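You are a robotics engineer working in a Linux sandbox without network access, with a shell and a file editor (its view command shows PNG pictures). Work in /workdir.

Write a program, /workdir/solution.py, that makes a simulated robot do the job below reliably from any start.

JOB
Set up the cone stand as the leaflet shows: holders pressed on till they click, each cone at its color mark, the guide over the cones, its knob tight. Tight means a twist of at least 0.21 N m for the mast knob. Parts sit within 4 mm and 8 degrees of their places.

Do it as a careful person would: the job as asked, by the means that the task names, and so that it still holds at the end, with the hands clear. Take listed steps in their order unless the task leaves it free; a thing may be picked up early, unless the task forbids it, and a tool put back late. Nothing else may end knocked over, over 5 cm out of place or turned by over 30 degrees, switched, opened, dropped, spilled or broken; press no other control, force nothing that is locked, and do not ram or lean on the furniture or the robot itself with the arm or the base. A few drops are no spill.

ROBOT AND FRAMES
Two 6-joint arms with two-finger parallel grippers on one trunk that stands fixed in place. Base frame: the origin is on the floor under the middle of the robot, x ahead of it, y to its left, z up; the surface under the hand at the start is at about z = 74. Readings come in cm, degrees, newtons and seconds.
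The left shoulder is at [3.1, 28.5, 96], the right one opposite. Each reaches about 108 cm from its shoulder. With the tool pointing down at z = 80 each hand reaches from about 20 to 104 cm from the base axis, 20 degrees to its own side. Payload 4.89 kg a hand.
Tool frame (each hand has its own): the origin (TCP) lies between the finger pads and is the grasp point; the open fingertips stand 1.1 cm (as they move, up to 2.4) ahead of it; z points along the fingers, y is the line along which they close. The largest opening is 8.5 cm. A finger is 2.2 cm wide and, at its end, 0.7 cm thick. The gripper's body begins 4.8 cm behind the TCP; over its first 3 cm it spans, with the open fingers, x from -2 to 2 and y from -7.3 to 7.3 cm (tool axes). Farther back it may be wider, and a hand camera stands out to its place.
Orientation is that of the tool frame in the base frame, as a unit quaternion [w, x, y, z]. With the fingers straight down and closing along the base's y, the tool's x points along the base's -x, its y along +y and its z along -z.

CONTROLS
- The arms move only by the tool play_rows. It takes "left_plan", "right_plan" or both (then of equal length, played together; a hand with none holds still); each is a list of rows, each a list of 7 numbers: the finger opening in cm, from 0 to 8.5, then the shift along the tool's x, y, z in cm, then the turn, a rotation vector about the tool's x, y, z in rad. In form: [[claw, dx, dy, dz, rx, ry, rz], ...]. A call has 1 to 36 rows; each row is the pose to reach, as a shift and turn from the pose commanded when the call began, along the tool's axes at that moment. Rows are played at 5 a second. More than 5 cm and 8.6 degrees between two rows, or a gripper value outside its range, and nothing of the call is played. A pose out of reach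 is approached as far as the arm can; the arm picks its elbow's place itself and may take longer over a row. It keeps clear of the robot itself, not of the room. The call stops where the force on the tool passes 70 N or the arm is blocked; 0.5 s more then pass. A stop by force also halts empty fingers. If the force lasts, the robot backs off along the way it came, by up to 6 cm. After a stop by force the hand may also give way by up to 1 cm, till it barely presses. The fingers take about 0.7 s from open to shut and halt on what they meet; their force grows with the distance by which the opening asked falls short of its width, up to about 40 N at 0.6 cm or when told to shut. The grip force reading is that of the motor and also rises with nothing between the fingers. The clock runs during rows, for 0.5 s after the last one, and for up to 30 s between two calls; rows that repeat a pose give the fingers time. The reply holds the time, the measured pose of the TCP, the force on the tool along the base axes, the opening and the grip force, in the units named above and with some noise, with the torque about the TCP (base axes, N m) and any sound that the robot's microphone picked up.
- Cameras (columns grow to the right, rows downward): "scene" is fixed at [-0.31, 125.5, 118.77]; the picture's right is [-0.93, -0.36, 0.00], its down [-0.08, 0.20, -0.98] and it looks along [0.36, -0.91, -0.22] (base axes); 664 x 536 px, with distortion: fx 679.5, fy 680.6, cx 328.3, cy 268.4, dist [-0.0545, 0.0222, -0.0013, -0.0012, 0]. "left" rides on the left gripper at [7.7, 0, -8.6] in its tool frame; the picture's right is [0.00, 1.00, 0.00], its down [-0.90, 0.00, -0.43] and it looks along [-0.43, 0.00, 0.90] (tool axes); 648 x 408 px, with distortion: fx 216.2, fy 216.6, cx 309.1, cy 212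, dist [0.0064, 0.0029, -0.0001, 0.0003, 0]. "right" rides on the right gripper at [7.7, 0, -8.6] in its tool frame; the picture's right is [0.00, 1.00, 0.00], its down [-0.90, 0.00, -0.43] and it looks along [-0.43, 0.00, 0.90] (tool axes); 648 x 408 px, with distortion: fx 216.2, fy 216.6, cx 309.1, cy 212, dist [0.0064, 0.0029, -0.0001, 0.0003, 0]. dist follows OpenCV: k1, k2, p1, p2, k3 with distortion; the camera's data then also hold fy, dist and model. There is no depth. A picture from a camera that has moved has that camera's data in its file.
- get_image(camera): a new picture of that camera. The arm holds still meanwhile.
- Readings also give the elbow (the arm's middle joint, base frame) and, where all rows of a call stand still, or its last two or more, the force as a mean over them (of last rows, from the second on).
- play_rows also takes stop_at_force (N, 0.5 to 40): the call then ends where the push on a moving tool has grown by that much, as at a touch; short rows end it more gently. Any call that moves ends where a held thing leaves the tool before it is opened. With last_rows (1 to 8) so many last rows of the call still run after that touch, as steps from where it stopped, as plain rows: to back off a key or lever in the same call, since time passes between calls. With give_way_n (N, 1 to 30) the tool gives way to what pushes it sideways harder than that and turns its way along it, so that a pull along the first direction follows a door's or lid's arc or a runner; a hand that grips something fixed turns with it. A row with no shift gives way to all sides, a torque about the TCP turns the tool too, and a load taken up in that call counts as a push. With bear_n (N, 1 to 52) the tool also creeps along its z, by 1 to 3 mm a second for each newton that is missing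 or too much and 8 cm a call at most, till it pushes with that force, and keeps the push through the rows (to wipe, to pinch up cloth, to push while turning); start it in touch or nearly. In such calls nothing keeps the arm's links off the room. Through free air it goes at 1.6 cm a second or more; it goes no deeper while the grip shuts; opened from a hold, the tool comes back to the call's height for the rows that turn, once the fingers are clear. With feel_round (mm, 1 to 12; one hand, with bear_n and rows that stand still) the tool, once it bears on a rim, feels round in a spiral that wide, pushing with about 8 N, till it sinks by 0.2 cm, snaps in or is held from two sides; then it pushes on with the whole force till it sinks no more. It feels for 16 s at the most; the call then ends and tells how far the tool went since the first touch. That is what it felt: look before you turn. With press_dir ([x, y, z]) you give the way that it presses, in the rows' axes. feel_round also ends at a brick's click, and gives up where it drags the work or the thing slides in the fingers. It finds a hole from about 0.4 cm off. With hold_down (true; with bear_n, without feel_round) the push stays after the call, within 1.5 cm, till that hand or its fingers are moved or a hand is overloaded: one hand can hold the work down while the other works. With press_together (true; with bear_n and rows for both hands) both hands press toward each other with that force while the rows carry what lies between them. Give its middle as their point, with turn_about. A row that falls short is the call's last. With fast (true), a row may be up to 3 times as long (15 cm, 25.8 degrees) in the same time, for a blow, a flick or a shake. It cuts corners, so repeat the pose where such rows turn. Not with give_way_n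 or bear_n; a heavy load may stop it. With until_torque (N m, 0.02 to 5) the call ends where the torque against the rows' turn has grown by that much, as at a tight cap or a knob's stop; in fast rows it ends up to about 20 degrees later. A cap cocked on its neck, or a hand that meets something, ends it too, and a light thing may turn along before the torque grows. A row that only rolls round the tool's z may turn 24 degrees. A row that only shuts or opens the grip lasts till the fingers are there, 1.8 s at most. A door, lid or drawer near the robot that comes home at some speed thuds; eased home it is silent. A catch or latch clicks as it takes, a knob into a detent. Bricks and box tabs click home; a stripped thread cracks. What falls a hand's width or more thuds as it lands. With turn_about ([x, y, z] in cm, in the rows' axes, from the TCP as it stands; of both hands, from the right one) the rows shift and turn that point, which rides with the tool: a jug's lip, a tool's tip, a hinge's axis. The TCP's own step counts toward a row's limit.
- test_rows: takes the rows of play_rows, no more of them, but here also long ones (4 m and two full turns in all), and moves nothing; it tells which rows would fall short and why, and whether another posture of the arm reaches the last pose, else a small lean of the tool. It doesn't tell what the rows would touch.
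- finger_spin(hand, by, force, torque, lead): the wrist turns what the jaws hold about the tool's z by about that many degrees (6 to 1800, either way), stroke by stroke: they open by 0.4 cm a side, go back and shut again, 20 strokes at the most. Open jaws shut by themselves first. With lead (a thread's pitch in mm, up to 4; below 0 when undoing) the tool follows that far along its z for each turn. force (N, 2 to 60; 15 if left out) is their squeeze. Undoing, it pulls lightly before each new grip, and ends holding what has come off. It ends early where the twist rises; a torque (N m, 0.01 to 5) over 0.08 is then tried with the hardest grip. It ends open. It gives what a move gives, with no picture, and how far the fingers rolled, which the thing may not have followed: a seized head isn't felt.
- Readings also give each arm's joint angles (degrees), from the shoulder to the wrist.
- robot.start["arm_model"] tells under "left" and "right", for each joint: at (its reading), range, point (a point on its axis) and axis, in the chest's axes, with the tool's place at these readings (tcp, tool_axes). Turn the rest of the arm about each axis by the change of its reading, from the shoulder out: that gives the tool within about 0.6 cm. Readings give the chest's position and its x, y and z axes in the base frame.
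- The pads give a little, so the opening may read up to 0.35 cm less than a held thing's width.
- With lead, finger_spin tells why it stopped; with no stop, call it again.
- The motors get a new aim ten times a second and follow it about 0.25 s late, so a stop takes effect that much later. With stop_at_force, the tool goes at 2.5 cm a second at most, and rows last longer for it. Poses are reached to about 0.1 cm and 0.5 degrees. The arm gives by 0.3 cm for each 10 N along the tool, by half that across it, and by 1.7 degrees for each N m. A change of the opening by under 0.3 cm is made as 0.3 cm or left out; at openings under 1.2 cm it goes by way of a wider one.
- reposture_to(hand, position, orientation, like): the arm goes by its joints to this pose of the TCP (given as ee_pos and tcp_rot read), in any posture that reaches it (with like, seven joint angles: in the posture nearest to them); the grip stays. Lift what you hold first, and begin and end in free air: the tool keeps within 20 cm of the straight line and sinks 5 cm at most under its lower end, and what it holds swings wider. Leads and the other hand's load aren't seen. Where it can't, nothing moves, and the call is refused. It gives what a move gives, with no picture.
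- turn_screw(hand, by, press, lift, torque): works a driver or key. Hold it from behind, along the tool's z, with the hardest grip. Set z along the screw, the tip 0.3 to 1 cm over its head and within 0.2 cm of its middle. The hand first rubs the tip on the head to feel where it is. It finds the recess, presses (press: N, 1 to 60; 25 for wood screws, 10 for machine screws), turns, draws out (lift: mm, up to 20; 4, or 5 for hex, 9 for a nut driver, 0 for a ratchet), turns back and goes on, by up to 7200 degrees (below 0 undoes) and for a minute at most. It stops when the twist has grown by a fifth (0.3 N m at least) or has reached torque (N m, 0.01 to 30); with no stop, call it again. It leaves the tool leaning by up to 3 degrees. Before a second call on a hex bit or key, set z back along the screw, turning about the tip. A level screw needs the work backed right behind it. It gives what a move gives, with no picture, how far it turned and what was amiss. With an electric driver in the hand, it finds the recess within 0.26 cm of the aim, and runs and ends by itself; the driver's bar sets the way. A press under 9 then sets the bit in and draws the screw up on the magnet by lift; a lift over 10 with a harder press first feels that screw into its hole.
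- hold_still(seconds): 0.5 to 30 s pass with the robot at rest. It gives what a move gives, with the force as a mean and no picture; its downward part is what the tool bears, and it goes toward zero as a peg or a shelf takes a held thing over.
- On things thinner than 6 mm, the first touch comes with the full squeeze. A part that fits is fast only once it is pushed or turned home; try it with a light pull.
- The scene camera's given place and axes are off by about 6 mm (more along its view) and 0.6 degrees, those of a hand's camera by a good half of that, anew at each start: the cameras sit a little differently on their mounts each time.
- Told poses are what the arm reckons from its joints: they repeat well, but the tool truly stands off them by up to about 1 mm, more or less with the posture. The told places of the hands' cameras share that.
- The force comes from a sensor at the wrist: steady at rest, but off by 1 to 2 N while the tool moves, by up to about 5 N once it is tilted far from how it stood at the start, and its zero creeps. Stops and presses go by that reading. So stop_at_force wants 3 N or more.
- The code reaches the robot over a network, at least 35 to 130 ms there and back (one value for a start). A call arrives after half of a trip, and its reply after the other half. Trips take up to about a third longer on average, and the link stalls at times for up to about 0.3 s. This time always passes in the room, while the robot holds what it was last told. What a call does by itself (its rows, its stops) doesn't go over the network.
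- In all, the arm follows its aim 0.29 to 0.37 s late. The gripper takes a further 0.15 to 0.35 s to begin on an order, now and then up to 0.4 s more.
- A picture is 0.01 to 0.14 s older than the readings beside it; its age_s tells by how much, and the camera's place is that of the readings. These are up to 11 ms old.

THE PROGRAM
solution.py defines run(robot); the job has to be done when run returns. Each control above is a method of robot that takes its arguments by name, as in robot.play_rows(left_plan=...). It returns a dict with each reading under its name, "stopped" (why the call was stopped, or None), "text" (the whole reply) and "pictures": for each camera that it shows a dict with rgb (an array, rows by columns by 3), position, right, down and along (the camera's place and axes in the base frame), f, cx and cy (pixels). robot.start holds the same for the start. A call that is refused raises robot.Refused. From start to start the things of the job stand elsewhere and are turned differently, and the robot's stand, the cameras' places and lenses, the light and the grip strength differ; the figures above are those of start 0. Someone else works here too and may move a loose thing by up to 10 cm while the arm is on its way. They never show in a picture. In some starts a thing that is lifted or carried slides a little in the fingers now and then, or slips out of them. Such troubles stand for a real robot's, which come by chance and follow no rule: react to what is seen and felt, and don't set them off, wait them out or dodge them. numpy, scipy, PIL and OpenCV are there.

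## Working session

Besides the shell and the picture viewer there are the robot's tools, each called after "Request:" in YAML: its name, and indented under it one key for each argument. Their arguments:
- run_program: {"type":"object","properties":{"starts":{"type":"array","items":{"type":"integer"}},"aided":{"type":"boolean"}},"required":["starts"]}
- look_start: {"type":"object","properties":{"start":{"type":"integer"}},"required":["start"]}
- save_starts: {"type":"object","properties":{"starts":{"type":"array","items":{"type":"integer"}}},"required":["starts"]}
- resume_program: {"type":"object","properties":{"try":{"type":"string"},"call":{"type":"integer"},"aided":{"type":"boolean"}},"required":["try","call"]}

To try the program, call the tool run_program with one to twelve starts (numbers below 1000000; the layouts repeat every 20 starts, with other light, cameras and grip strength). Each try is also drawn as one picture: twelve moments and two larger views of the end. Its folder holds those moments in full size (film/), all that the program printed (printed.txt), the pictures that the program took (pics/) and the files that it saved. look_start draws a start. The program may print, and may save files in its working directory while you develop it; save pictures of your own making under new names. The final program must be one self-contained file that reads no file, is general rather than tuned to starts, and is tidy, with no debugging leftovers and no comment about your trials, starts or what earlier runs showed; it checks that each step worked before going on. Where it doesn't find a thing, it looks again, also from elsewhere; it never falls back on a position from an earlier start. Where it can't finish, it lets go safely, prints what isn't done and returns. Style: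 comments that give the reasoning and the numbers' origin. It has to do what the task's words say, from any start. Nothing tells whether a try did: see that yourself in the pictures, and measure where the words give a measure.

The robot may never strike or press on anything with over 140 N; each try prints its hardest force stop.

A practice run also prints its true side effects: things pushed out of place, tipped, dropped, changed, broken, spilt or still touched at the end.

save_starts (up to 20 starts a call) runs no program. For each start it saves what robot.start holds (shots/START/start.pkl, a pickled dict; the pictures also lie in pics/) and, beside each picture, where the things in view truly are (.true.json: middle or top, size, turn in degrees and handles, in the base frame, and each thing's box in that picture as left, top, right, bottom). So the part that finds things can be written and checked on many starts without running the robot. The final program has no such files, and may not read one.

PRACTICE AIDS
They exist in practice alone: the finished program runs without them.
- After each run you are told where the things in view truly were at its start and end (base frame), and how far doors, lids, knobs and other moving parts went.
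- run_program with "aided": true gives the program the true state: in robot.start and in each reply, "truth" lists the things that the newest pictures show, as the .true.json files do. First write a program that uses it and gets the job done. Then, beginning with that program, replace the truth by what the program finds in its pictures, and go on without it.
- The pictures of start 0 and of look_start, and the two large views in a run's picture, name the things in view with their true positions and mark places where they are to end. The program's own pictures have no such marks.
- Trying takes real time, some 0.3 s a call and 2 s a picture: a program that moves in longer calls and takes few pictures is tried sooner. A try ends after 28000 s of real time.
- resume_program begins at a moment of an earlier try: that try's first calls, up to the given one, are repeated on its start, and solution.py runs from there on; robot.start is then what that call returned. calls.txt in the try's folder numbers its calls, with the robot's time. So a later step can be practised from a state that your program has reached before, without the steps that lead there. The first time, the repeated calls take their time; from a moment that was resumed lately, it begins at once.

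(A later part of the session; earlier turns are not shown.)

```bash
cd /workdir/dev; wc -l p*.py x_*.py; cat p1_geom.py p2_models.py
```

```text
   77 p1_geom.py
  274 p2_models.py
  310 p3_vision.py
  142 p4_hand.py
  295 p5_scene.py
  582 p6_job.py
   14 pk.py
   32 x_drop.py
   39 x_hand.py
   93 x_log.py
 1858 total
import itertools
from dataclasses import dataclass, replace
from functools import cached_property

import cv2
import numpy as np
from scipy.ndimage import gaussian_filter1d, maximum_filter
from scipy.spatial.transform import Rotation

# ---------------------------------------------------------------- geometry (cm, degrees)

X, Y, Z = np.eye(3)


def unit(v):
    return v / np.maximum(np.linalg.norm(v, axis=-1, keepdims=True), 1e-9)


def turn(axis, degrees):
    return Rotation.from_rotvec(unit(np.asarray(axis, float)) * np.radians(degrees)).as_matrix()


def rotvec(R):
    return Rotation.from_matrix(R).as_rotvec()


def swing(a, b):
    """The shortest turn that takes direction a to direction b."""
    return turn(np.cross(a, b), angle(a, b))


def angle(a, b):
    return np.degrees(np.arccos(np.clip(unit(a) @ unit(b), -1, 1)))


def wrap(degrees, period=360.0):
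    return (degrees + period / 2) % period - period / 2


def flat(v):
    """Length of a vector as seen from above."""
    return np.linalg.norm(np.asarray(v)[..., :2], axis=-1)


class Pose:
    """A place p and axes R. pose @ pose chains two, pose @ points moves points."""

    def __init__(self, p=(0, 0, 0), R=np.eye(3)):
        self.p, self.R = np.array(p, float), np.array(R, float)

    def __matmul__(self, other):
        if isinstance(other, Pose):
            return Pose(self.p + self.R @ other.p, self.R @ other.R)
        return np.asarray(other, float) @ self.R.T + self.p

    def inv(self):
        return Pose(-self.R.T @ self.p, self.R.T)

    def shifted(self, d):
        return Pose(self.p + d, self.R)

    def nudged(self, twist):
        return Pose(self.p + twist[:3], Rotation.from_rotvec(twist[3:]).as_matrix() @ self.R)

    @property
    def yaw(self):
        return np.degrees(np.arctan2(self.R[1, 0] - self.R[0, 1], self.R[0, 0] + self.R[1, 1]))

    @property
    def up(self):
        return self.R[:, 2]

    @property
    def tilt(self):
        return angle(self.up, Z)


# ---------------------------------------------------------------- shapes of the kit

BRIGHT, DARK, EITHER = 1, -1, 0   # how the inner side of an edge compares with the outer side


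def moved_edges(edges, pose):
    return np.hstack([pose @ edges[:, :3], edges[:, 3:6] @ pose.R.T, edges[:, 6:9] @ pose.R.T, edges[:, 9:]])


class Shape:
    """The edges of a part that show in a picture, and convex solids that say what it hides.

    Its origin is the middle of its foot, z is up, and x points to the back of the stand.
    """

    def __init__(self, spacing=0.3):
        self.spacing = spacing
        self.edges = np.zeros((0, 10))   # point, tangent, outward direction, polarity
        self.barrels = []                # round flanks, whose outline depends on the viewpoint
        self.solids = []                 # each an array of planes n . x <= d
        self.hull = np.zeros((0, 3))     # points about 1.5 cm apart along the solids' borders

    def _add(self, points, tangents, outward, polarity):
        columns = [np.broadcast_to(a, points.shape) for a in (points, tangents, outward)]
        self.edges = np.vstack([self.edges, np.hstack([*columns, np.full((len(points), 1), polarity)])])

    def _border(self, a, b):
        self.hull = np.unique(np.vstack([self.hull, np.linspace(a, b, 2 + int(np.linalg.norm(b - a) / 1.5))]), axis=0)

    def line(self, a, b, outward, polarity=EITHER):
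        a, b = np.array(a, float), np.array(b, float)
        n = max(3, int(np.linalg.norm(b - a) / self.spacing))
        margin = min(0.2 / np.linalg.norm(b - a), 0.25)   # corners are blurred, so keep off them
        self._add(a + np.linspace(margin, 1 - margin, n)[:, None] * (b - a), unit(b - a), outward, polarity)

    def outline(self, corners, z, polarity=EITHER):
        """A level polygon, corners counter-clockwise."""
        for a, b in zip(corners, corners[1:] + corners[:1]):
            self.line((*a, z), (*b, z), unit(np.array([b[1] - a[1], a[0] - b[0], 0.0])), polarity)

    def circle(self, radius, z, polarity=EITHER, at=(0, 0)):
        a = np.linspace(0, 2 * np.pi, max(16, int(2 * np.pi * radius / self.spacing)), endpoint=False)
        out = np.stack([np.cos(a), np.sin(a), 0 * a], 1)
        self._add(out * radius + (*at, z), np.cross(Z, out), out, polarity)

    def solid(self, corners, z0, z1):
        planes = [(0, 0, 1, z1), (0, 0, -1, -z0)]
        for a, b in zip(corners, corners[1:] + corners[:1]):
            n = unit(np.array([b[1] - a[1], a[0] - b[0]], float))
            planes.append((*n, 0, n @ a))
            for ends in (((*a, z0), (*b, z0)), ((*a, z1), (*b, z1)), ((*a, z0), (*a, z1))):
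                self._border(*np.array(ends, float))
        self.solids.append(np.array(planes, float))

    def prism(self, corners, z0, z1, top=EITHER, foot=None, uprights=None):
        """A solid with its top edges and, where a polarity is given, its foot and upright edges."""
        self.solid(corners, z0, z1)
        self.outline(corners, z1, top)
        if foot is not None:
            self.outline(corners, z0, foot)
        if uprights is not None:
            for c in corners:
                self.line((*c, z0), (*c, z1), unit(np.append(c - np.mean(corners, 0), 0)), uprights)

    def barrel(self, r0, z0, r1, z1, polarity=EITHER, at=(0, 0)):
        """A round solid from radius r0 at height z0 to r1 at z1; polarity None leaves its outline out."""
        a = np.linspace(0, 2 * np.pi, 16, endpoint=False)
        n = unit(np.stack([np.cos(a), np.sin(a), np.full(16, (r0 - r1) / (z1 - z0))], 1))
        foot = np.stack([np.cos(a), np.sin(a), 0 * a], 1) * r0 * np.cos(np.pi / 16) + (*at, z0)
        self.solids.append(np.vstack([np.c_[n, (n * foot).sum(1)], (0, 0, 1, z1), (0, 0, -1, -z0)]))
        for out in np.stack([np.cos(a), np.sin(a), 0 * a], 1)[::2]:
            self._border(out * r0 + (*at, z0), out * r1 + (*at, z1))
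        if polarity is not None:
            self.barrels.append((r0, z0, r1, z1, polarity, at))

    def join(self, other, pose):
        """Adds another shape that stands upright at that pose."""
        z = pose.p[2]
        self.edges = np.vstack([self.edges, moved_edges(other.edges, pose)])
        self.hull = np.vstack([self.hull, pose @ other.hull])
        self.barrels += [(r0, z0 + z, r1, z1 + z, polarity, (pose @ (*at, 0))[:2]) for r0, z0, r1, z1, polarity, at in other.barrels]
        for planes in other.solids:
            normals = planes[:, :3] @ pose.R.T
            self.solids.append(np.c_[normals, planes[:, 3] + normals @ pose.p])

    @cached_property
    def ball(self):
        """Middle and radius of a ball round the solids."""
        middle = (self.hull.min(0) + self.hull.max(0)) / 2
        return middle, np.linalg.norm(self.hull - middle, axis=1).max()

    def edges_from(self, eye):
        """All edges, with the outlines of the round flanks as seen from eye (in the part's axes)."""
        found = [self.edges]
        for r0, z0, r1, z1, polarity, at in self.barrels:
            e = eye - (*at, 0)
            grazing = (r0 + (r1 - r0) * (e[2] - z0) / (z1 - z0)) / max(flat(e), 1e-6)
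            if abs(grazing) < 0.95:
                t = np.linspace(0.08, 0.92, max(3, int((z1 - z0) / self.spacing)))[:, None]
                for a in np.arctan2(e[1], e[0]) + np.arccos(grazing) * np.array([1, -1]):
                    out = np.array([np.cos(a), np.sin(a), 0])
                    low, high = out * r0 + (*at, z0), out * r1 + (*at, z1)
                    rest = np.r_[unit(high - low), out, polarity]
                    found.append(np.hstack([low + t * (high - low), np.tile(rest, (len(t), 1))]))
        return np.vstack(found)

    def hides(self, eye, points):
        """Which of the points lie behind one of the solids, seen from eye (all in the part's axes)."""
        hidden, rays = np.zeros(len(points), bool), points - eye
        middle, radius = self.ball
        tangent = np.sum((middle - eye) ** 2) - radius ** 2
        if tangent > 0 and (unit(rays) @ (middle - eye) < np.sqrt(tangent)).all():   # all rays pass its ball
            return hidden
        for planes in self.solids:
            rate = rays @ planes[:, :3].T
            rate = np.where(np.abs(rate) < 1e-9, 1e-9, rate)
            t = (planes[:, 3] - 0.015 - planes[:, :3] @ eye) / rate   # 0.015: a part's own edges stay visible
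            enter = np.where(rate < 0, t, 0).max(1)
            hidden |= enter < np.minimum(np.where(rate > 0, t, 1).min(1), 1)
        return hidden

    def gap(self, points):
        """How far the points lie outside the solids; near corners this errs on the small side."""
        return np.min([(points @ planes[:, :3].T - planes[:, 3]).max(1) for planes in self.solids], 0)


def rectangle(x0, x1, y0, y1):
    return [(x0, y0), (x1, y0), (x1, y1), (x0, y1)]


def square(side, x=0.0, y=0.0):
    return rectangle(x - side / 2, x + side / 2, y - side / 2, y + side / 2)


# The sizes of the kit, measured in calibrated close-ups of the hand cameras (good to about 0.03 cm).
PIN_Y = (11.25, 3.75, -3.75, -11.25)   # marks 1 to 4; the base's origin lies in the middle of this row
PLATE_TOP, PIN_TOP = 1.6, 7.6
SOCKET_X, SOCKET_TOP = 6.4, 4.6
MARK_X = -4.0
HOLDER_TOP, FLANGE_TOP = 4.5, 0.5
CONE_TOP = 11.4
MAST_TOP, MAST_BORE = 14.0, 3.0
COLLAR_TOP, ROD_SHOULDER, ROD_TOP = 12.15, 14.25, 15.55
HUB_TOP, BAR_TOP = 2.2, 1.2
GUIDE_REST = 1.0                       # the guide lies on blocks this high
KNOB_TOP = 1.83
BOARD_HALF, BOARD_THICK = np.array([16.0, 42.0]), 0.9


def board_shape():
    """The board that the kit is laid out on: a dark mat in a pale rim, 0.6 cm wide. Its origin is on top."""
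    s, (x, y) = Shape(1.5), BOARD_HALF
    s.solid(rectangle(-x, x, -y, y), -BOARD_THICK, 0)
    s.outline(rectangle(0.6 - x, x - 0.6, 0.6 - y, y - 0.6), 0, DARK)
    return s


def leaflet_shape():
    """An A3 sheet on its prop. Its origin is the middle of its lower edge."""
    s = Shape(1.0)
    s.solid(rectangle(0, 15, -21, 21), 0, 29.7)
    s.line((0, -21, 0), (0, 21, 0), -Z)
    for side in (1, -1):
        s.line((0, 21 * side, 0), (0, 21 * side, 29.7), Y * side, BRIGHT)
    return s


def base_shape():
    s = Shape(0.5)
    s.solid([(-4.9, -15.2), (4.0, -15.2), (8.4, -3.8), (8.4, 3.8), (4.0, 15.2), (-4.9, 15.2)], 0, PLATE_TOP)
    s.line((-4.95, -13.5, PLATE_TOP - 0.15), (-4.95, 13.5, PLATE_TOP - 0.15), -X)
    s.line((8.4, -3.2, PLATE_TOP), (8.4, 3.2, PLATE_TOP), X)
    for side in (1, -1):
        s.line((-3, 15.38 * side, PLATE_TOP), (2.6, 15.38 * side, PLATE_TOP), Y * side)
        s.line((4.63, 13.73 * side, PLATE_TOP), (8.03, 4.73 * side, PLATE_TOP), unit(np.array([9.0, 3.4 * side, 0])))
    s.spacing = 0.3
    s.prism(square(3.2, SOCKET_X), PLATE_TOP, SOCKET_TOP, uprights=EITHER)
    s.outline(square(1.86, SOCKET_X), SOCKET_TOP, DARK)
    for y in PIN_Y:
        z = PLATE_TOP + 0.05   # the marks are labels; their front edges blend with that of the plate
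        s.line((MARK_X + 0.7, y - 2, z), (MARK_X + 0.7, y + 2, z), X)
        for side in (1, -1):
            s.line((MARK_X - 0.7, y + 2 * side, z), (MARK_X + 0.7, y + 2 * side, z), Y * side)
        s.barrel(0.3, PLATE_TOP, 0.3, PIN_TOP - 0.7, at=(0, y))
    return s


def holder_shape(aloft=False):
    """On the board the flange's side is as dark as the mat; in the air it is as bright as its top."""
    s = Shape(0.25)
    s.barrel(2.4, 0, 2.4, FLANGE_TOP, None)
    s.barrel(1.72, FLANGE_TOP, 1.38, HOLDER_TOP - 0.3)
    s.barrel(1.38, HOLDER_TOP - 0.3, 1.15, HOLDER_TOP, None)
    s.circle(2.42, 0.03 if aloft else FLANGE_TOP, BRIGHT)
    s.circle(1.15, HOLDER_TOP)
    s.circle(0.3, HOLDER_TOP, DARK)
    return s


def cone_shape():
    s = Shape(0.3)
    s.barrel(2.25, 0, 2.2, 1.1, None)
    s.barrel(2.9, 1.1, 2.05, 9.8)
    s.barrel(1.25, 9.8, 1.15, CONE_TOP, None)
    s.circle(2.82, 1.25)
    s.circle(1.16, CONE_TOP)
    s.circle(0.81, CONE_TOP, DARK)
    s.circle(1.28, 10.5)
    return s


def mast_shape():
    s = Shape(0.3)
    s.prism(square(1.78), 0, MAST_TOP, foot=EITHER, uprights=EITHER)
    s.outline(square(1.22), MAST_TOP, DARK)
    return s


def rod_shape():
    s = Shape(0.25)
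    s.prism(square(2.6), COLLAR_TOP - 0.2, COLLAR_TOP, foot=EITHER)
    s.prism(square(1.18), 0, ROD_SHOULDER, foot=EITHER, uprights=EITHER)
    s.barrel(0.28, ROD_SHOULDER, 0.28, ROD_TOP)
    return s


def guide_shape():
    s = Shape(0.3)
    s.prism(square(2.78), 0, HUB_TOP, uprights=EITHER)
    s.outline(square(1.25), HUB_TOP, DARK)
    s.solid(rectangle(-SOCKET_X, -1.4, -0.7, 0.7), 0, BAR_TOP)
    for side in (1, -1):
        s.line((0.8 - SOCKET_X, 0.66 * side, BAR_TOP), (-1.4, 0.66 * side, BAR_TOP), Y * side)
    s.spacing = 0.5
    s.prism(rectangle(-SOCKET_X - 0.8, -SOCKET_X + 0.8, -12.8, 12.8), 0, BAR_TOP, BRIGHT, BRIGHT)
    for y in PIN_Y:
        s.circle(0.33, BAR_TOP, DARK, (-SOCKET_X, y))
    return s


def knob_shape():
    s = Shape(0.2)
    s.barrel(1.44, 0, 1.48, KNOB_TOP - 0.3, DARK)
    s.barrel(1.48, KNOB_TOP - 0.3, 1.2, KNOB_TOP, None)
    s.circle(1.42, 0.08, DARK)
    s.circle(1.2, KNOB_TOP)
    return s


def block_shape(z0, z1, *outlines):
    s = Shape()
    for corners in outlines:
        s.solid(corners, z0, z1)
    return s


def fingertip(opening):
    """How far the fingertips stand ahead of the TCP: they swing on 5.7 cm links, from 1.1 (open) to 2.4."""
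    return 2.4 - 5.715 + np.sqrt(5.715 ** 2 - (opening / 2 - 0.6) ** 2)


def gripper_shape(opening):
    """Solids for what the hand hides from its own camera; on the large side, as edges close to it mislead."""
    s, tip, w = Shape(), fingertip(opening), opening / 2
    for side in (1, -1):
        s.solid(rectangle(-1.2, 1.2, *sorted((side * (w - 0.12), side * (w + 1.0)))), tip - 3.9, tip + 0.1)
        s.solid(rectangle(-0.9, 0.9, *sorted((side * (w + 0.5), side * (w + 1.7)))), tip - 4.0, tip - 1.8)
        s.solid(rectangle(-1.5, 1.5, *sorted((side * (w + 0.3), side * (w + 3.4)))), -9.0, tip - 4.0)
        s.solid(rectangle(-2.1, 2.1, *sorted((side * (w + 0.1), side * (w + 1.8)))), -9.0, tip - 3.7)
    s.solid(rectangle(-2.1, 2.1, -w - 0.5, w + 0.5), -9.0, -5.3)
    s.solid(rectangle(-3.2, 3.2, -4.0, 4.0), -12.0, -6.3)
    return s
```

```bash
cd /workdir/dev; cat p3_vision.py
```

```text
# ---------------------------------------------------------------- measuring in pictures

DIRECTIONS = 16   # into which edges are sorted for the search
ENOUGH = 25       # edge points that must show to tell whether a part is there


def camera_pose(picture):
    axes = np.stack([picture["right"], picture["down"], picture["along"]], 1)
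    return Pose(picture["position"], Rotation.from_matrix(axes).as_matrix())


class View:
    """One picture, with the camera's place corrected by the calibrated error of its mount."""

    def __init__(self, picture, told, mount, hand):
        self.told, self.camera = told, told @ mount
        self.focal = np.array([picture["f"], picture.get("fy", picture["f"])])
        self.centre = np.array([picture["cx"], picture["cy"]])
        self.dist = picture.get("dist", np.zeros(5))
        self.rgb = np.asarray(picture["rgb"], np.float32)
        self.hand = hand   # (shape, pose) of the gripper, which is always in the picture

    def project(self, points):
        q = self.camera.inv() @ points
        depth = np.maximum(q[..., 2], 0.1)
        x, y = np.clip(q[..., 0] / depth, -3, 3), np.clip(q[..., 1] / depth, -3, 3)
        k1, k2, p1, p2, k3 = self.dist
        r = x * x + y * y
        radial = 1 + r * (k1 + r * (k2 + r * k3))
        bent = [x * radial + 2 * p1 * x * y + p2 * (r + 2 * x * x), y * radial + p1 * (r + 2 * y * y) + 2 * p2 * x * y]
        return np.stack(bent, -1) * self.focal + self.centre

    def pixels(self, points):
        uv = np.clip(np.round(self.project(points)), 0, np.array(self.rgb.shape[1::-1]) - 1).astype(int)
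        return uv[..., 1], uv[..., 0]

    @cached_property
    def beyond_hand(self):
        """Which pixels show the room, and not the hand or the picture's border."""
        rows, columns = self.rgb.shape[:2]
        uv = np.mgrid[1.5:columns:4, 1.5:rows:4].T
        rays = np.dstack([(uv - self.centre) / self.focal, np.ones(uv.shape[:2])])
        shape, pose = self.hand
        camera = pose.inv() @ self.camera
        hidden = shape.hides(camera.p, camera @ (30 * rays.reshape(-1, 3))).reshape(uv.shape[:2])
        return np.pad(np.kron(~hidden, np.ones((4, 4), bool))[4:rows - 4, 4:columns - 4], 4)

    def shows(self, points, screens=(), past_hand=False):
        """Which points lie in the picture and aren't hidden by the hand or by the (shape, pose) screens."""
        seen = (points - self.camera.p) @ self.camera.R[:, 2] > 2
        if not past_hand:
            uv = self.project(points)
            seen &= ((uv > 4) & (uv < np.array(self.rgb.shape[1::-1]) - 5)).all(1)
            screens = (self.hand, *screens)
        for shape, pose in screens:
            back = pose.inv()
            seen[seen] = ~shape.hides(back @ self.camera.p, back @ points[seen])
        return seen

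    def sample(self, uv, image=None):
        uv = np.asarray(uv, np.float32)
        return cv2.remap(self.rgb if image is None else image, uv[..., 0], uv[..., 1], cv2.INTER_LINEAR,
                         borderMode=cv2.BORDER_REPLICATE)

    def edges(self, shape, pose, screens=(), past_hand=False):
        """The shape's visible edges (base frame), and their places, directions and outward normals in the picture."""
        edges = moved_edges(shape.edges_from(pose.inv() @ self.camera.p), pose)
        edges = edges[self.shows(edges[:, :3], [(shape, pose), *screens], past_hand)]
        uv = self.project(edges[:, :3])
        along = unit(self.project(edges[:, :3] + 0.01 * edges[:, 3:6]) - uv)
        outward = self.project(edges[:, :3] + 0.01 * edges[:, 6:9]) - uv
        normal = along[:, ::-1] * (1, -1)
        return edges, uv, along, normal * np.where((outward * normal).sum(1) < 0, -1, 1)[:, None]

    def match(self, shape, pose, reach, screens=()):
        """Looks across each visible edge of the shape, up to reach pixels, for its edge in the picture.

        Returns the edges, their normals in the picture, how far off the edge was found, and a weight
        from 0 (none found) to 1 (a clear one).
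        """
        edges, uv, along, normal = self.edges(shape, pose, screens)
        if not len(edges):
            return edges, normal, np.zeros(0), np.zeros(0)
        steps = np.arange(-np.ceil(reach) - 2, np.ceil(reach) + 2.1, 0.5)
        across = uv[:, None] + steps[:, None] * normal[:, None]
        profile = np.mean([self.sample(across + k * along[:, None]) for k in (-1, 0, 1)], 0)
        slope = 2 * gaussian_filter1d(profile, 1.2, axis=1, order=1, mode="nearest")
        polarity = edges[:, 9:10]
        strength = np.where(polarity == EITHER, np.sqrt((slope ** 2).mean(2)), -polarity * slope.mean(2))
        # Contrast counts against the brightness nearby, so that an edge in shadow is as good as one in the light.
        contrast = strength / (gaussian_filter1d(profile.mean(2), 3, axis=1, mode="nearest") + 30)
        clarity = np.clip((contrast - 0.012) / 0.05, 0, 1)
        peak = (strength >= np.roll(strength, 1, 1)) & (strength > np.roll(strength, -1, 1)) & (np.abs(steps) <= reach)
        merit = peak * clarity * np.sqrt(np.maximum(contrast, 0)) * np.exp(-(steps / reach) ** 2)
        row, best = np.arange(len(uv)), np.clip(merit.argmax(1), 1, len(steps) - 2)
        a, b, c = (strength[row, best + k] for k in (-1, 0, 1))
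        offset = steps[best] + 0.5 * np.clip(0.5 * (a - c) / np.minimum(a - 2 * b + c, -1e-6), -1, 1)
        return edges, normal, offset, clarity[row, best] * (merit[row, best] > 0)

    @cached_property
    def edge_maps(self):
        """How clear an edge lies within 2 px of each pixel (0 to 255), by [polarity matters, its normal's direction]."""
        smooth = cv2.GaussianBlur(self.rgb, (0, 0), 0.8)
        du, dv = cv2.Sobel(smooth, -1, 1, 0, scale=1 / 8), cv2.Sobel(smooth, -1, 0, 1, scale=1 / 8)
        level = cv2.GaussianBlur(smooth.mean(2), (0, 0), 1.5) + 30
        steepest = np.sqrt((du ** 2 + dv ** 2).mean(2))
        maps = np.zeros((2, DIRECTIONS, *level.shape), np.uint8)
        for k in range(DIRECTIONS):
            a = 2 * np.pi * k / DIRECTIONS
            slope = du * float(np.cos(a)) + dv * float(np.sin(a))
            either = np.sqrt((slope ** 2).mean(2))
            for matters, strength in enumerate((either, -slope.mean(2))):
                clarity = np.clip((strength / level - 0.012) / 0.06, 0, 1) * (either > 0.92 * steepest)
                maps[matters, k] = 255 * cv2.GaussianBlur(cv2.dilate(clarity, np.ones((3, 3))), (0, 0), 0.8)
        return maps

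    def votes(self, shape, pose, shifts, screens=()):
        """For each shift of the pose the sum of clarity along the shape's edges, and how many points that sums."""
        edges, _, _, normal = self.edges(shape, pose, screens, past_hand=True)
        keep = np.linspace(0, len(edges) - 1, min(len(edges), 80)).astype(int)
        edges, normal = edges[keep], normal[keep] * np.where(edges[keep, 9:10] == DARK, -1, 1)
        direction = np.round(np.arctan2(normal[:, 1], normal[:, 0]) / (2 * np.pi) * DIRECTIONS).astype(int) % DIRECTIONS
        v, u = self.pixels(edges[:, :3] + shifts[:, None])
        seen = self.beyond_hand[v, u]
        return (seen * self.edge_maps[(edges[:, 9] != EITHER).astype(int), direction, v, u]).sum(1) / 255, seen.sum(1)

    @cached_property
    def segments(self):
        """The rays (base axes) to both ends of each straight edge of 15 px or more, found in red and in blue."""
        detector, ends = cv2.createLineSegmentDetector(cv2.LSD_REFINE_STD, 0.8, 0.6, 1.0), [np.zeros((0, 2, 2))]
        for channel in (0, 2):
            found = detector.detect(np.uint8(255 * np.sqrt(self.rgb[..., channel] / 255)))[0]
            ends += [] if found is None else [found.reshape(-1, 2, 2)]
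        ends = np.vstack(ends)
        u, v = ends.mean(1).astype(int).T
        ends = ends[(np.linalg.norm(ends[:, 1] - ends[:, 0], axis=1) > 15) & self.beyond_hand[v, u]]
        lens = np.array([(self.focal[0], 0, self.centre[0]), (0, self.focal[1], self.centre[1]), (0, 0, 1)])
        xy = cv2.undistortPoints(ends.reshape(-1, 1, 2), lens, np.array(self.dist)) if len(ends) else ends
        return unit(np.pad(xy.reshape(-1, 2, 2), ((0, 0), (0, 0), (0, 1)), constant_values=1)) @ self.camera.R.T

    def clarity(self, points, directions):
        """How clear an edge is seen at the points along the directions (0 to 1), or 0.3 where the hand is in the way."""
        du, dv = np.moveaxis(self.project(points + 0.01 * directions) - self.project(points), -1, 0)
        normal = np.round(np.arctan2(du, -dv) / (2 * np.pi) * DIRECTIONS).astype(int) % DIRECTIONS
        v, u = self.pixels(points)
        return np.where(self.beyond_hand[v, u], self.edge_maps[0, normal, v, u] / 255, 0.3)

    def gradient(self, points, normal):
        """Pixels along the normal for each cm that the points move (base axes)."""
        uv = self.project(points)
        return np.stack([((self.project(points + 0.01 * a) - uv) * normal).sum(1) for a in (X, Y, Z)], 1) / 0.01


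class Belief:
    """What is known of a pose before looking.

    sigma is in cm and degrees, along and about the given axes; the shifts are those of pivot, a point of the part.
    """

    def __init__(self, pose, sigma, axes=np.eye(3), pivot=(0, 0, 0)):
        self.pose = pose
        at_pivot = np.eye(6)
        at_pivot[:3, 3:] = np.cross(np.eye(3), pose.R @ pivot).T
        scaled = at_pivot.T @ np.kron(np.eye(2), axes) / np.r_[sigma[:3], np.radians(sigma[3:])]
        self.information = scaled @ scaled.T

    def pull(self, pose):
        return self.information @ np.r_[self.pose.p - pose.p, rotvec(self.pose.R @ pose.R.T)]


EDGE_NOISE = 0.6   # px; more than one edge point's scatter, since neighbours share their errors


def edge_rows(view, shape, pose, reach, screens):
    """One weighted linear equation for each edge found: by the part's twist, by the camera's, and the misfit."""
    edges, normal, offset, weight = view.match(shape, pose, reach, screens)
    points = edges[:, :3]
    g = view.gradient(points, normal)
    w = np.sqrt(weight / (1 + (offset / (0.3 * reach)) ** 2) ** 2) / (EDGE_NOISE * max(1, reach / 2))
    by_part = np.hstack([g, np.cross(points - pose.p, g)])
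    by_camera = -np.hstack([g @ view.told.R, np.cross(points - view.camera.p, g) @ view.told.R])
    return by_part * w[:, None], by_camera * w[:, None], offset * w


def fit(shape, belief, views, screens=(), reaches=(6, 4, 3, 2, 1.5, 1.5), start=None):
    """Moves a shape till its edges lie on those in the pictures (Gauss-Newton, with a narrowing search)."""
    pose = start or belief.pose
    for reach in reaches:
        H, b = belief.information.copy(), belief.pull(pose)
        for view in views:
            J, _, misfit = edge_rows(view, shape, pose, reach, screens)
            H, b = H + J.T @ J, b + J.T @ misfit
        pose = pose.nudged(np.linalg.solve(H, b))
    return pose


def support(shape, pose, views, screens=()):
    """For each visible edge point how well the pictures bear it out to within a pixel, from 0 to 1."""
    hits = []
    for view in views:
        slack = np.hypot(0.9, 0.06 * view.focal[0] / np.linalg.norm(view.camera.p - pose.p))   # and 0.06 cm of the shape
        _, _, offset, weight = view.match(shape, pose, 2 * slack, screens)
        hits.append(np.minimum(2 * weight, 1) * np.exp(-(offset / slack) ** 2))
    return np.concatenate(hits)


def agreement(shape, pose, views, screens=()):
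    """The share of the visible edge points that the pictures bear out, lowered where there are few."""
    hits = support(shape, pose, views, screens)
    return hits.sum() / max(len(hits), ENOUGH)


def tally(shape, pose, shifts, views, screens):
    """For each shift of the pose the mean clarity along the shape's edges, lowered where little of it shows."""
    sums, counts = zip(*(view.votes(shape, pose, shifts, screens) for view in views))
    return sum(sums) / np.maximum(sum(counts), 30 * len(views))


def search(shape, ways, middle, half, views, screens=()):
    """Yields, likeliest first, poses of a shape that rests in one of the ways (poses) within half (x, y) of middle."""
    top = middle + Z * max((way @ shape.hull)[:, 2].max() for way in ways)
    nearest = min(np.linalg.norm(view.camera.p - top) / view.focal[0] for view in views)
    step, n = 3 * nearest, 12   # 3 px, as edge_maps forgives 2; what is visible is worked out once for n by n places
    shifts = step * (np.array([(i, j, 0) for i in range(n) for j in range(n)]) - (n - 1) / 2 * (X + Y))
    tiles = [step * n * (np.arange(k) - (k - 1) / 2) for k in np.ceil(2 * np.array(half) / (step * n)).astype(int)]
    found = []
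    for way, x, y in itertools.product(ways, *tiles):
        pose = way.shifted(middle + (x, y, 0))
        scores = tally(shape, pose, shifts, views, screens)
        found += [(scores[k], pose, shifts[k]) for k in np.argsort(-scores)[:12]]
    told = []
    for _, pose, shift in sorted(found, key=lambda item: -item[0])[:600]:
        pose = pose.shifted(shift)
        if all(flat(pose.p - other.p) > 1.2 or angle(pose.up, other.up) > 40 for other in told):
            told.append(pose)
            yield pose


def straight_edges(views, unexplained):
    """Yields both ends of straight edges in space, longest and clearest first, where unexplained(points) holds.

    Each edge of one picture is cut with the plane of each edge of another; the rest of the pictures tell which pairs are real.
    """
    found = []
    for a, b in itertools.permutations(views, 2):
        planes = unit(np.cross(b.segments[:, 0], b.segments[:, 1]))
        depth = planes @ (b.camera.p - a.camera.p) / (a.segments @ planes.T + 1e-9)
        i, j = np.nonzero(((depth > 8) & (depth < 60)).all(1))
        ends = a.camera.p + depth[i, :, j][..., None] * a.segments[i]
        along = np.einsum("nek,nk->ne", unit(ends - b.camera.p) - b.segments[j, :1], b.segments[j, 1] - b.segments[j, 0])
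        along /= np.sum((b.segments[j, 1] - b.segments[j, 0]) ** 2, 1)[:, None]
        overlap = np.ptp(np.clip(along, 0, 1), axis=1) / np.maximum(np.ptp(along, axis=1), 1e-6)
        crossing = np.linalg.norm(np.cross(unit(np.cross(a.segments[i, 0], a.segments[i, 1])), planes[j]), axis=1)
        length = np.linalg.norm(ends[:, 1] - ends[:, 0], axis=1)
        found.append(ends[(overlap > 0.5) & (crossing > 0.12) & (length > 3) & (length < 27)])
    ends = np.vstack(found)
    span = ends[:, 1:] - ends[:, :1]
    points = ends[:, :1] + np.linspace(0.05, 0.95, 10)[:, None] * span
    new = unexplained(points.reshape(-1, 3)).reshape(-1, 10).mean(1)
    clarity = np.prod([view.clarity(points, span).mean(1) + 0.1 for view in views], 0) ** (2 / len(views))
    merit = (new > 0.6) * new * clarity * np.sqrt(np.minimum(np.linalg.norm(span[:, 0], axis=1), 12))
    while merit.any():
        first, last = ends[merit.argmax()]
        yield first, last
        merit[(np.linalg.norm(np.cross(ends - first, unit(last - first)), axis=2) < 0.7).all(1)] = 0


def search_along(shape, spines, edges, views, screens):
    """Yields, likeliest first, poses that lay one of the shape's spines (long edges, by their ends) on an edge in space."""
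    found = []
    for first, last in edges:
        poses, direction = [], unit(last - first)
        for (a, b), sense, roll in itertools.product(np.array(spines, float), (1, -1), range(0, 360, 30)):
            R = turn(direction, roll) @ swing(sense * (b - a), direction)
            slack = abs(np.linalg.norm(b - a) - np.linalg.norm(last - first)) / 2 + 1
            pose, shifts = Pose((first + last - R @ (a + b)) / 2, R), np.outer(np.arange(-slack, slack, 0.3), direction)
            scores = tally(shape, pose, shifts, views, screens)
            poses.append((scores.max(), pose.shifted(shifts[scores.argmax()])))
        found += sorted(poses, key=lambda item: -item[0])[:3]
    return (pose for _, pose in sorted(found, key=lambda item: -item[0]))


def calibrate(views, things, mount):
    """Finds the error of a hand camera's mount from parts that it saw under several rolls and tilts.

    things is a list of (shape, belief); the parts' poses are refined along with the mount.
    """
    poses = [belief.pose for _, belief in things]
    as_told = Belief(Pose(), (0.5, 0.5, 0.5, 0.5, 0.5, 0.5))   # the mount is off by some mm and tenths of a degree
    for reach in (12, 10, 8, 8, 6, 4, 3, 2, 2, 1.5, 1.5):
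        H, b = np.zeros((6 + 6 * len(things),) * 2), np.zeros(6 + 6 * len(things))
        H[:6, :6], b[:6] = as_told.information, as_told.pull(mount)
        for k, (shape, belief) in enumerate(things):
            own = np.arange(6 * k + 6, 6 * k + 12)
            H[np.ix_(own, own)], b[own] = belief.information, belief.pull(poses[k])
            both = np.r_[:6, own]
            for view in views:
                view.camera = view.told @ mount
                by_part, by_camera, misfit = edge_rows(view, shape, poses[k], reach, ())
                J = np.hstack([by_camera, by_part])
                H[np.ix_(both, both)] += J.T @ J
                b[both] += J.T @ misfit
        step = np.linalg.solve(H, b).reshape(-1, 6)
        mount = mount.nudged(step[0])
        poses = [pose.nudged(twist) for pose, twist in zip(poses, step[1:])]
    for view in views:
        view.camera = view.told @ mount
    return mount, poses
```

```bash
cd /workdir/dev; cat p4_hand.py
```

```text
# ---------------------------------------------------------------- the hands

DOWN = np.diag([-1.0, 1.0, -1.0])   # fingers straight down, the camera on the robot's side


class Trouble(Exception):
    """A step didn't work out; the text says what was seen or felt."""


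class Impasse(Exception):
    """Trouble that another try wouldn't mend."""


def tool_axes(yaw=0.0, lean=0.0):
    """Fingers down, their tips leaning away from the camera by lean, all turned about the vertical by yaw."""
    return turn(Z, yaw) @ turn(Y, -lean) @ DOWN


def heading(tool):
    return Pose(R=tool.R @ DOWN).yaw


def roll_and_rest(a, b):
    """The turn from tool pose a to b: about the vertical (by way of heading 0, not through the wrist's stop), and the rest."""
    roll = heading(b) - heading(a)
    return roll, rotvec(a.R.T @ turn(Z, -roll) @ b.R)


def between(a, b, t):
    roll, rest = roll_and_rest(a, b)
    return Pose(a.p + t * (b.p - a.p), turn(Z, t * roll) @ a.R @ Rotation.from_rotvec(t * rest).as_matrix())


def line(a, b, step):
    """Tool poses from a (left out) to b, within the 8.6 degrees that a row may turn."""
    roll, rest = roll_and_rest(a, b)
    n = int(np.ceil(max(np.linalg.norm(b.p - a.p) / step, (abs(roll) + np.degrees(np.linalg.norm(rest))) / 8, 1)))
    return [between(a, b, k / n) for k in range(1, n + 1)]


def hand_balls(opening):
    """Balls (x, y, z, radius in the tool frame) that enclose the fingers, the body, the camera and the wrist."""
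    tip, w = fingertip(opening), opening / 2
    balls = [(0, 0, -8, 4.2), (0, 0, -12, 4.5), (0, 0, -17, 5.0), (0, 0, -24.2, 6.5),
             (8.2, 0, -9.7, 3.2), (4.5, 0, -12, 2.5), (-4.5, 0, -12, 2.0)]
    for s in (1, -1):
        balls += [(x, s * (w + y), tip, 0.05) for x in (-1.1, 0, 1.1) for y in (0, 0.7)]
        balls += [(x, s * (w + 0.4), tip - z, 0.7) for x in (-0.6, 0.6) for z in (0.9, 1.8)]
        balls += [(0, s * (w + 0.7), tip - 3, 1.4), (0, s * (w + 1.3), tip - 5, 2.0), (0, s * (w + 1.0), -6, 2.3)]
    return np.array(balls, float)


class Hand:
    """One arm with its gripper and camera. Poses are in a frame that both hands agree on."""

    def __init__(self, robot, side):
        self.robot, self.side = robot, side
        self.outward = 1 if side == "left" else -1
        self.shoulder = np.add(robot.start["chest position"], robot.start["arm_model"][side]["point"][0])
        self.mount = Pose()          # the error of the camera's mount
        self.bias = np.zeros(3)      # what this arm reads more than the common frame
        self.opening = 8.5           # as asked; width is as measured
        self.gripped = 0.0           # the width at the last grip
        self.clicked = False         # whether a click was heard since this was last cleared
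        self.read(robot.start)
        self.eye = self.pose.inv() @ camera_pose(robot.start["pictures"][side])   # the camera in the tool frame

    def read(self, reply):
        w, x, y, z = reply[self.side + "_tcp_rot"]
        self.pose = Pose(reply[self.side + "_ee_pos"] - self.bias, Rotation.from_quat([x, y, z, w]).as_matrix())
        self.width = reply[self.side + "_width"]
        self.force, self.torque = np.array(reply[self.side + "_force"]), np.array(reply[self.side + "_ft_torque"])
        self.stopped = reply["stopped"]
        self.clicked |= "snap" in reply["text"] or "click" in reply["text"]

    def wrist(self, tool):
        """The middle of the joint that ends the forearm, and the share of the arm's length that it takes.

        From arm_model: the last two axes meet 24.2 behind the TCP, 13.4 inward of the arm's plane and
        10 from that joint; upper arm and forearm are 81.7 together.
        """
        w = tool.p - 24.2 * tool.up - self.shoulder
        bearing = np.arctan2(w[1], w[0]) + self.outward * np.arcsin(min(13.4 / flat(w), 1))
        across = np.array([-np.sin(bearing), np.cos(bearing), 0])
        link = unit(np.cross(across, tool.up))
        joint = w + 10 * link - (w @ across) * across
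        rolled_too_far = max(angle(link, tool.R[:, 0]), abs(heading(tool) - np.degrees(bearing))) > 160   # stops: 175
        return self.shoulder + joint, np.inf if rolled_too_far else np.linalg.norm(joint) / 81.7

    def reaches(self, *tools, stretch=0.975):
        """By default the elbow must stay bent by 25 degrees; straighter, the arm no longer moves finely."""
        return all(self.wrist(tool)[1] < stretch for tool in tools)

    def play(self, tools, **options):
        """Goes through the tool poses, till the end or a stop."""
        per_call = 36 if abs(heading(tools[-1]) - heading(self.pose)) < 150 else 18   # rotation vectors end at 180
        for first in range(0, len(tools), per_call):
            steps = [self.pose.inv() @ tool for tool in tools[first:first + per_call]]
            rows = [[float(v) for v in (self.opening, *step.p, *rotvec(step.R))] for step in steps]
            self.read(self.robot.play_rows(**{self.side + "_plan": rows}, **options))
            if self.stopped:
                return

    def move(self, goal, step=3.5):
        """A straight move through what should be free air."""
        self.play(line(self.pose, goal, step) + [goal])
        if self.stopped or np.linalg.norm(self.pose.p - goal.p) > 1:
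            raise Trouble(self.stopped.split(";")[0] if self.stopped else f"the {self.side} hand fell short")

    def feel(self, shift, force):
        """Moves by shift or till the push has grown by force."""
        self.play(line(self.pose, self.pose.shifted(shift), 0.4), stop_at_force=force)

    def press(self, direction, force, seconds):
        self.play([self.pose] * int(5 * seconds), bear_n=force, press_dir=[float(v) for v in direction @ self.pose.R])

    def relax(self, free):
        """Gives way till the force is that of free air, so that the hand doesn't spring when it lets go."""
        for _ in range(5):
            load = self.force - free
            if np.linalg.norm(load) < 2.5:
                return
            along = load @ self.pose.up * self.pose.up   # the arm gives 0.03 cm/N along the tool, half of that across
            self.play(line(self.pose, self.pose.shifted(0.02 * (load + along)), 1))

    def jaws(self, opening):
        self.opening = opening
        self.play([self.pose] * 2)

    def holds(self):
        return self.opening == 0 and abs(self.width - self.gripped) < 0.7

    def wait(self, seconds):
        self.read(self.robot.hold_still(seconds=seconds))

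    def look(self):
        """The camera's axes are told more finely than the tool's, the tool's place more truly than the camera's."""
        picture = self.robot.get_image(camera=self.side)["pictures"][self.side]
        self.pose = Pose(self.pose.p, camera_pose(picture).R @ self.eye.R.T)
        return View(picture, self.pose @ self.eye, self.mount, (gripper_shape(self.width), self.pose))
```

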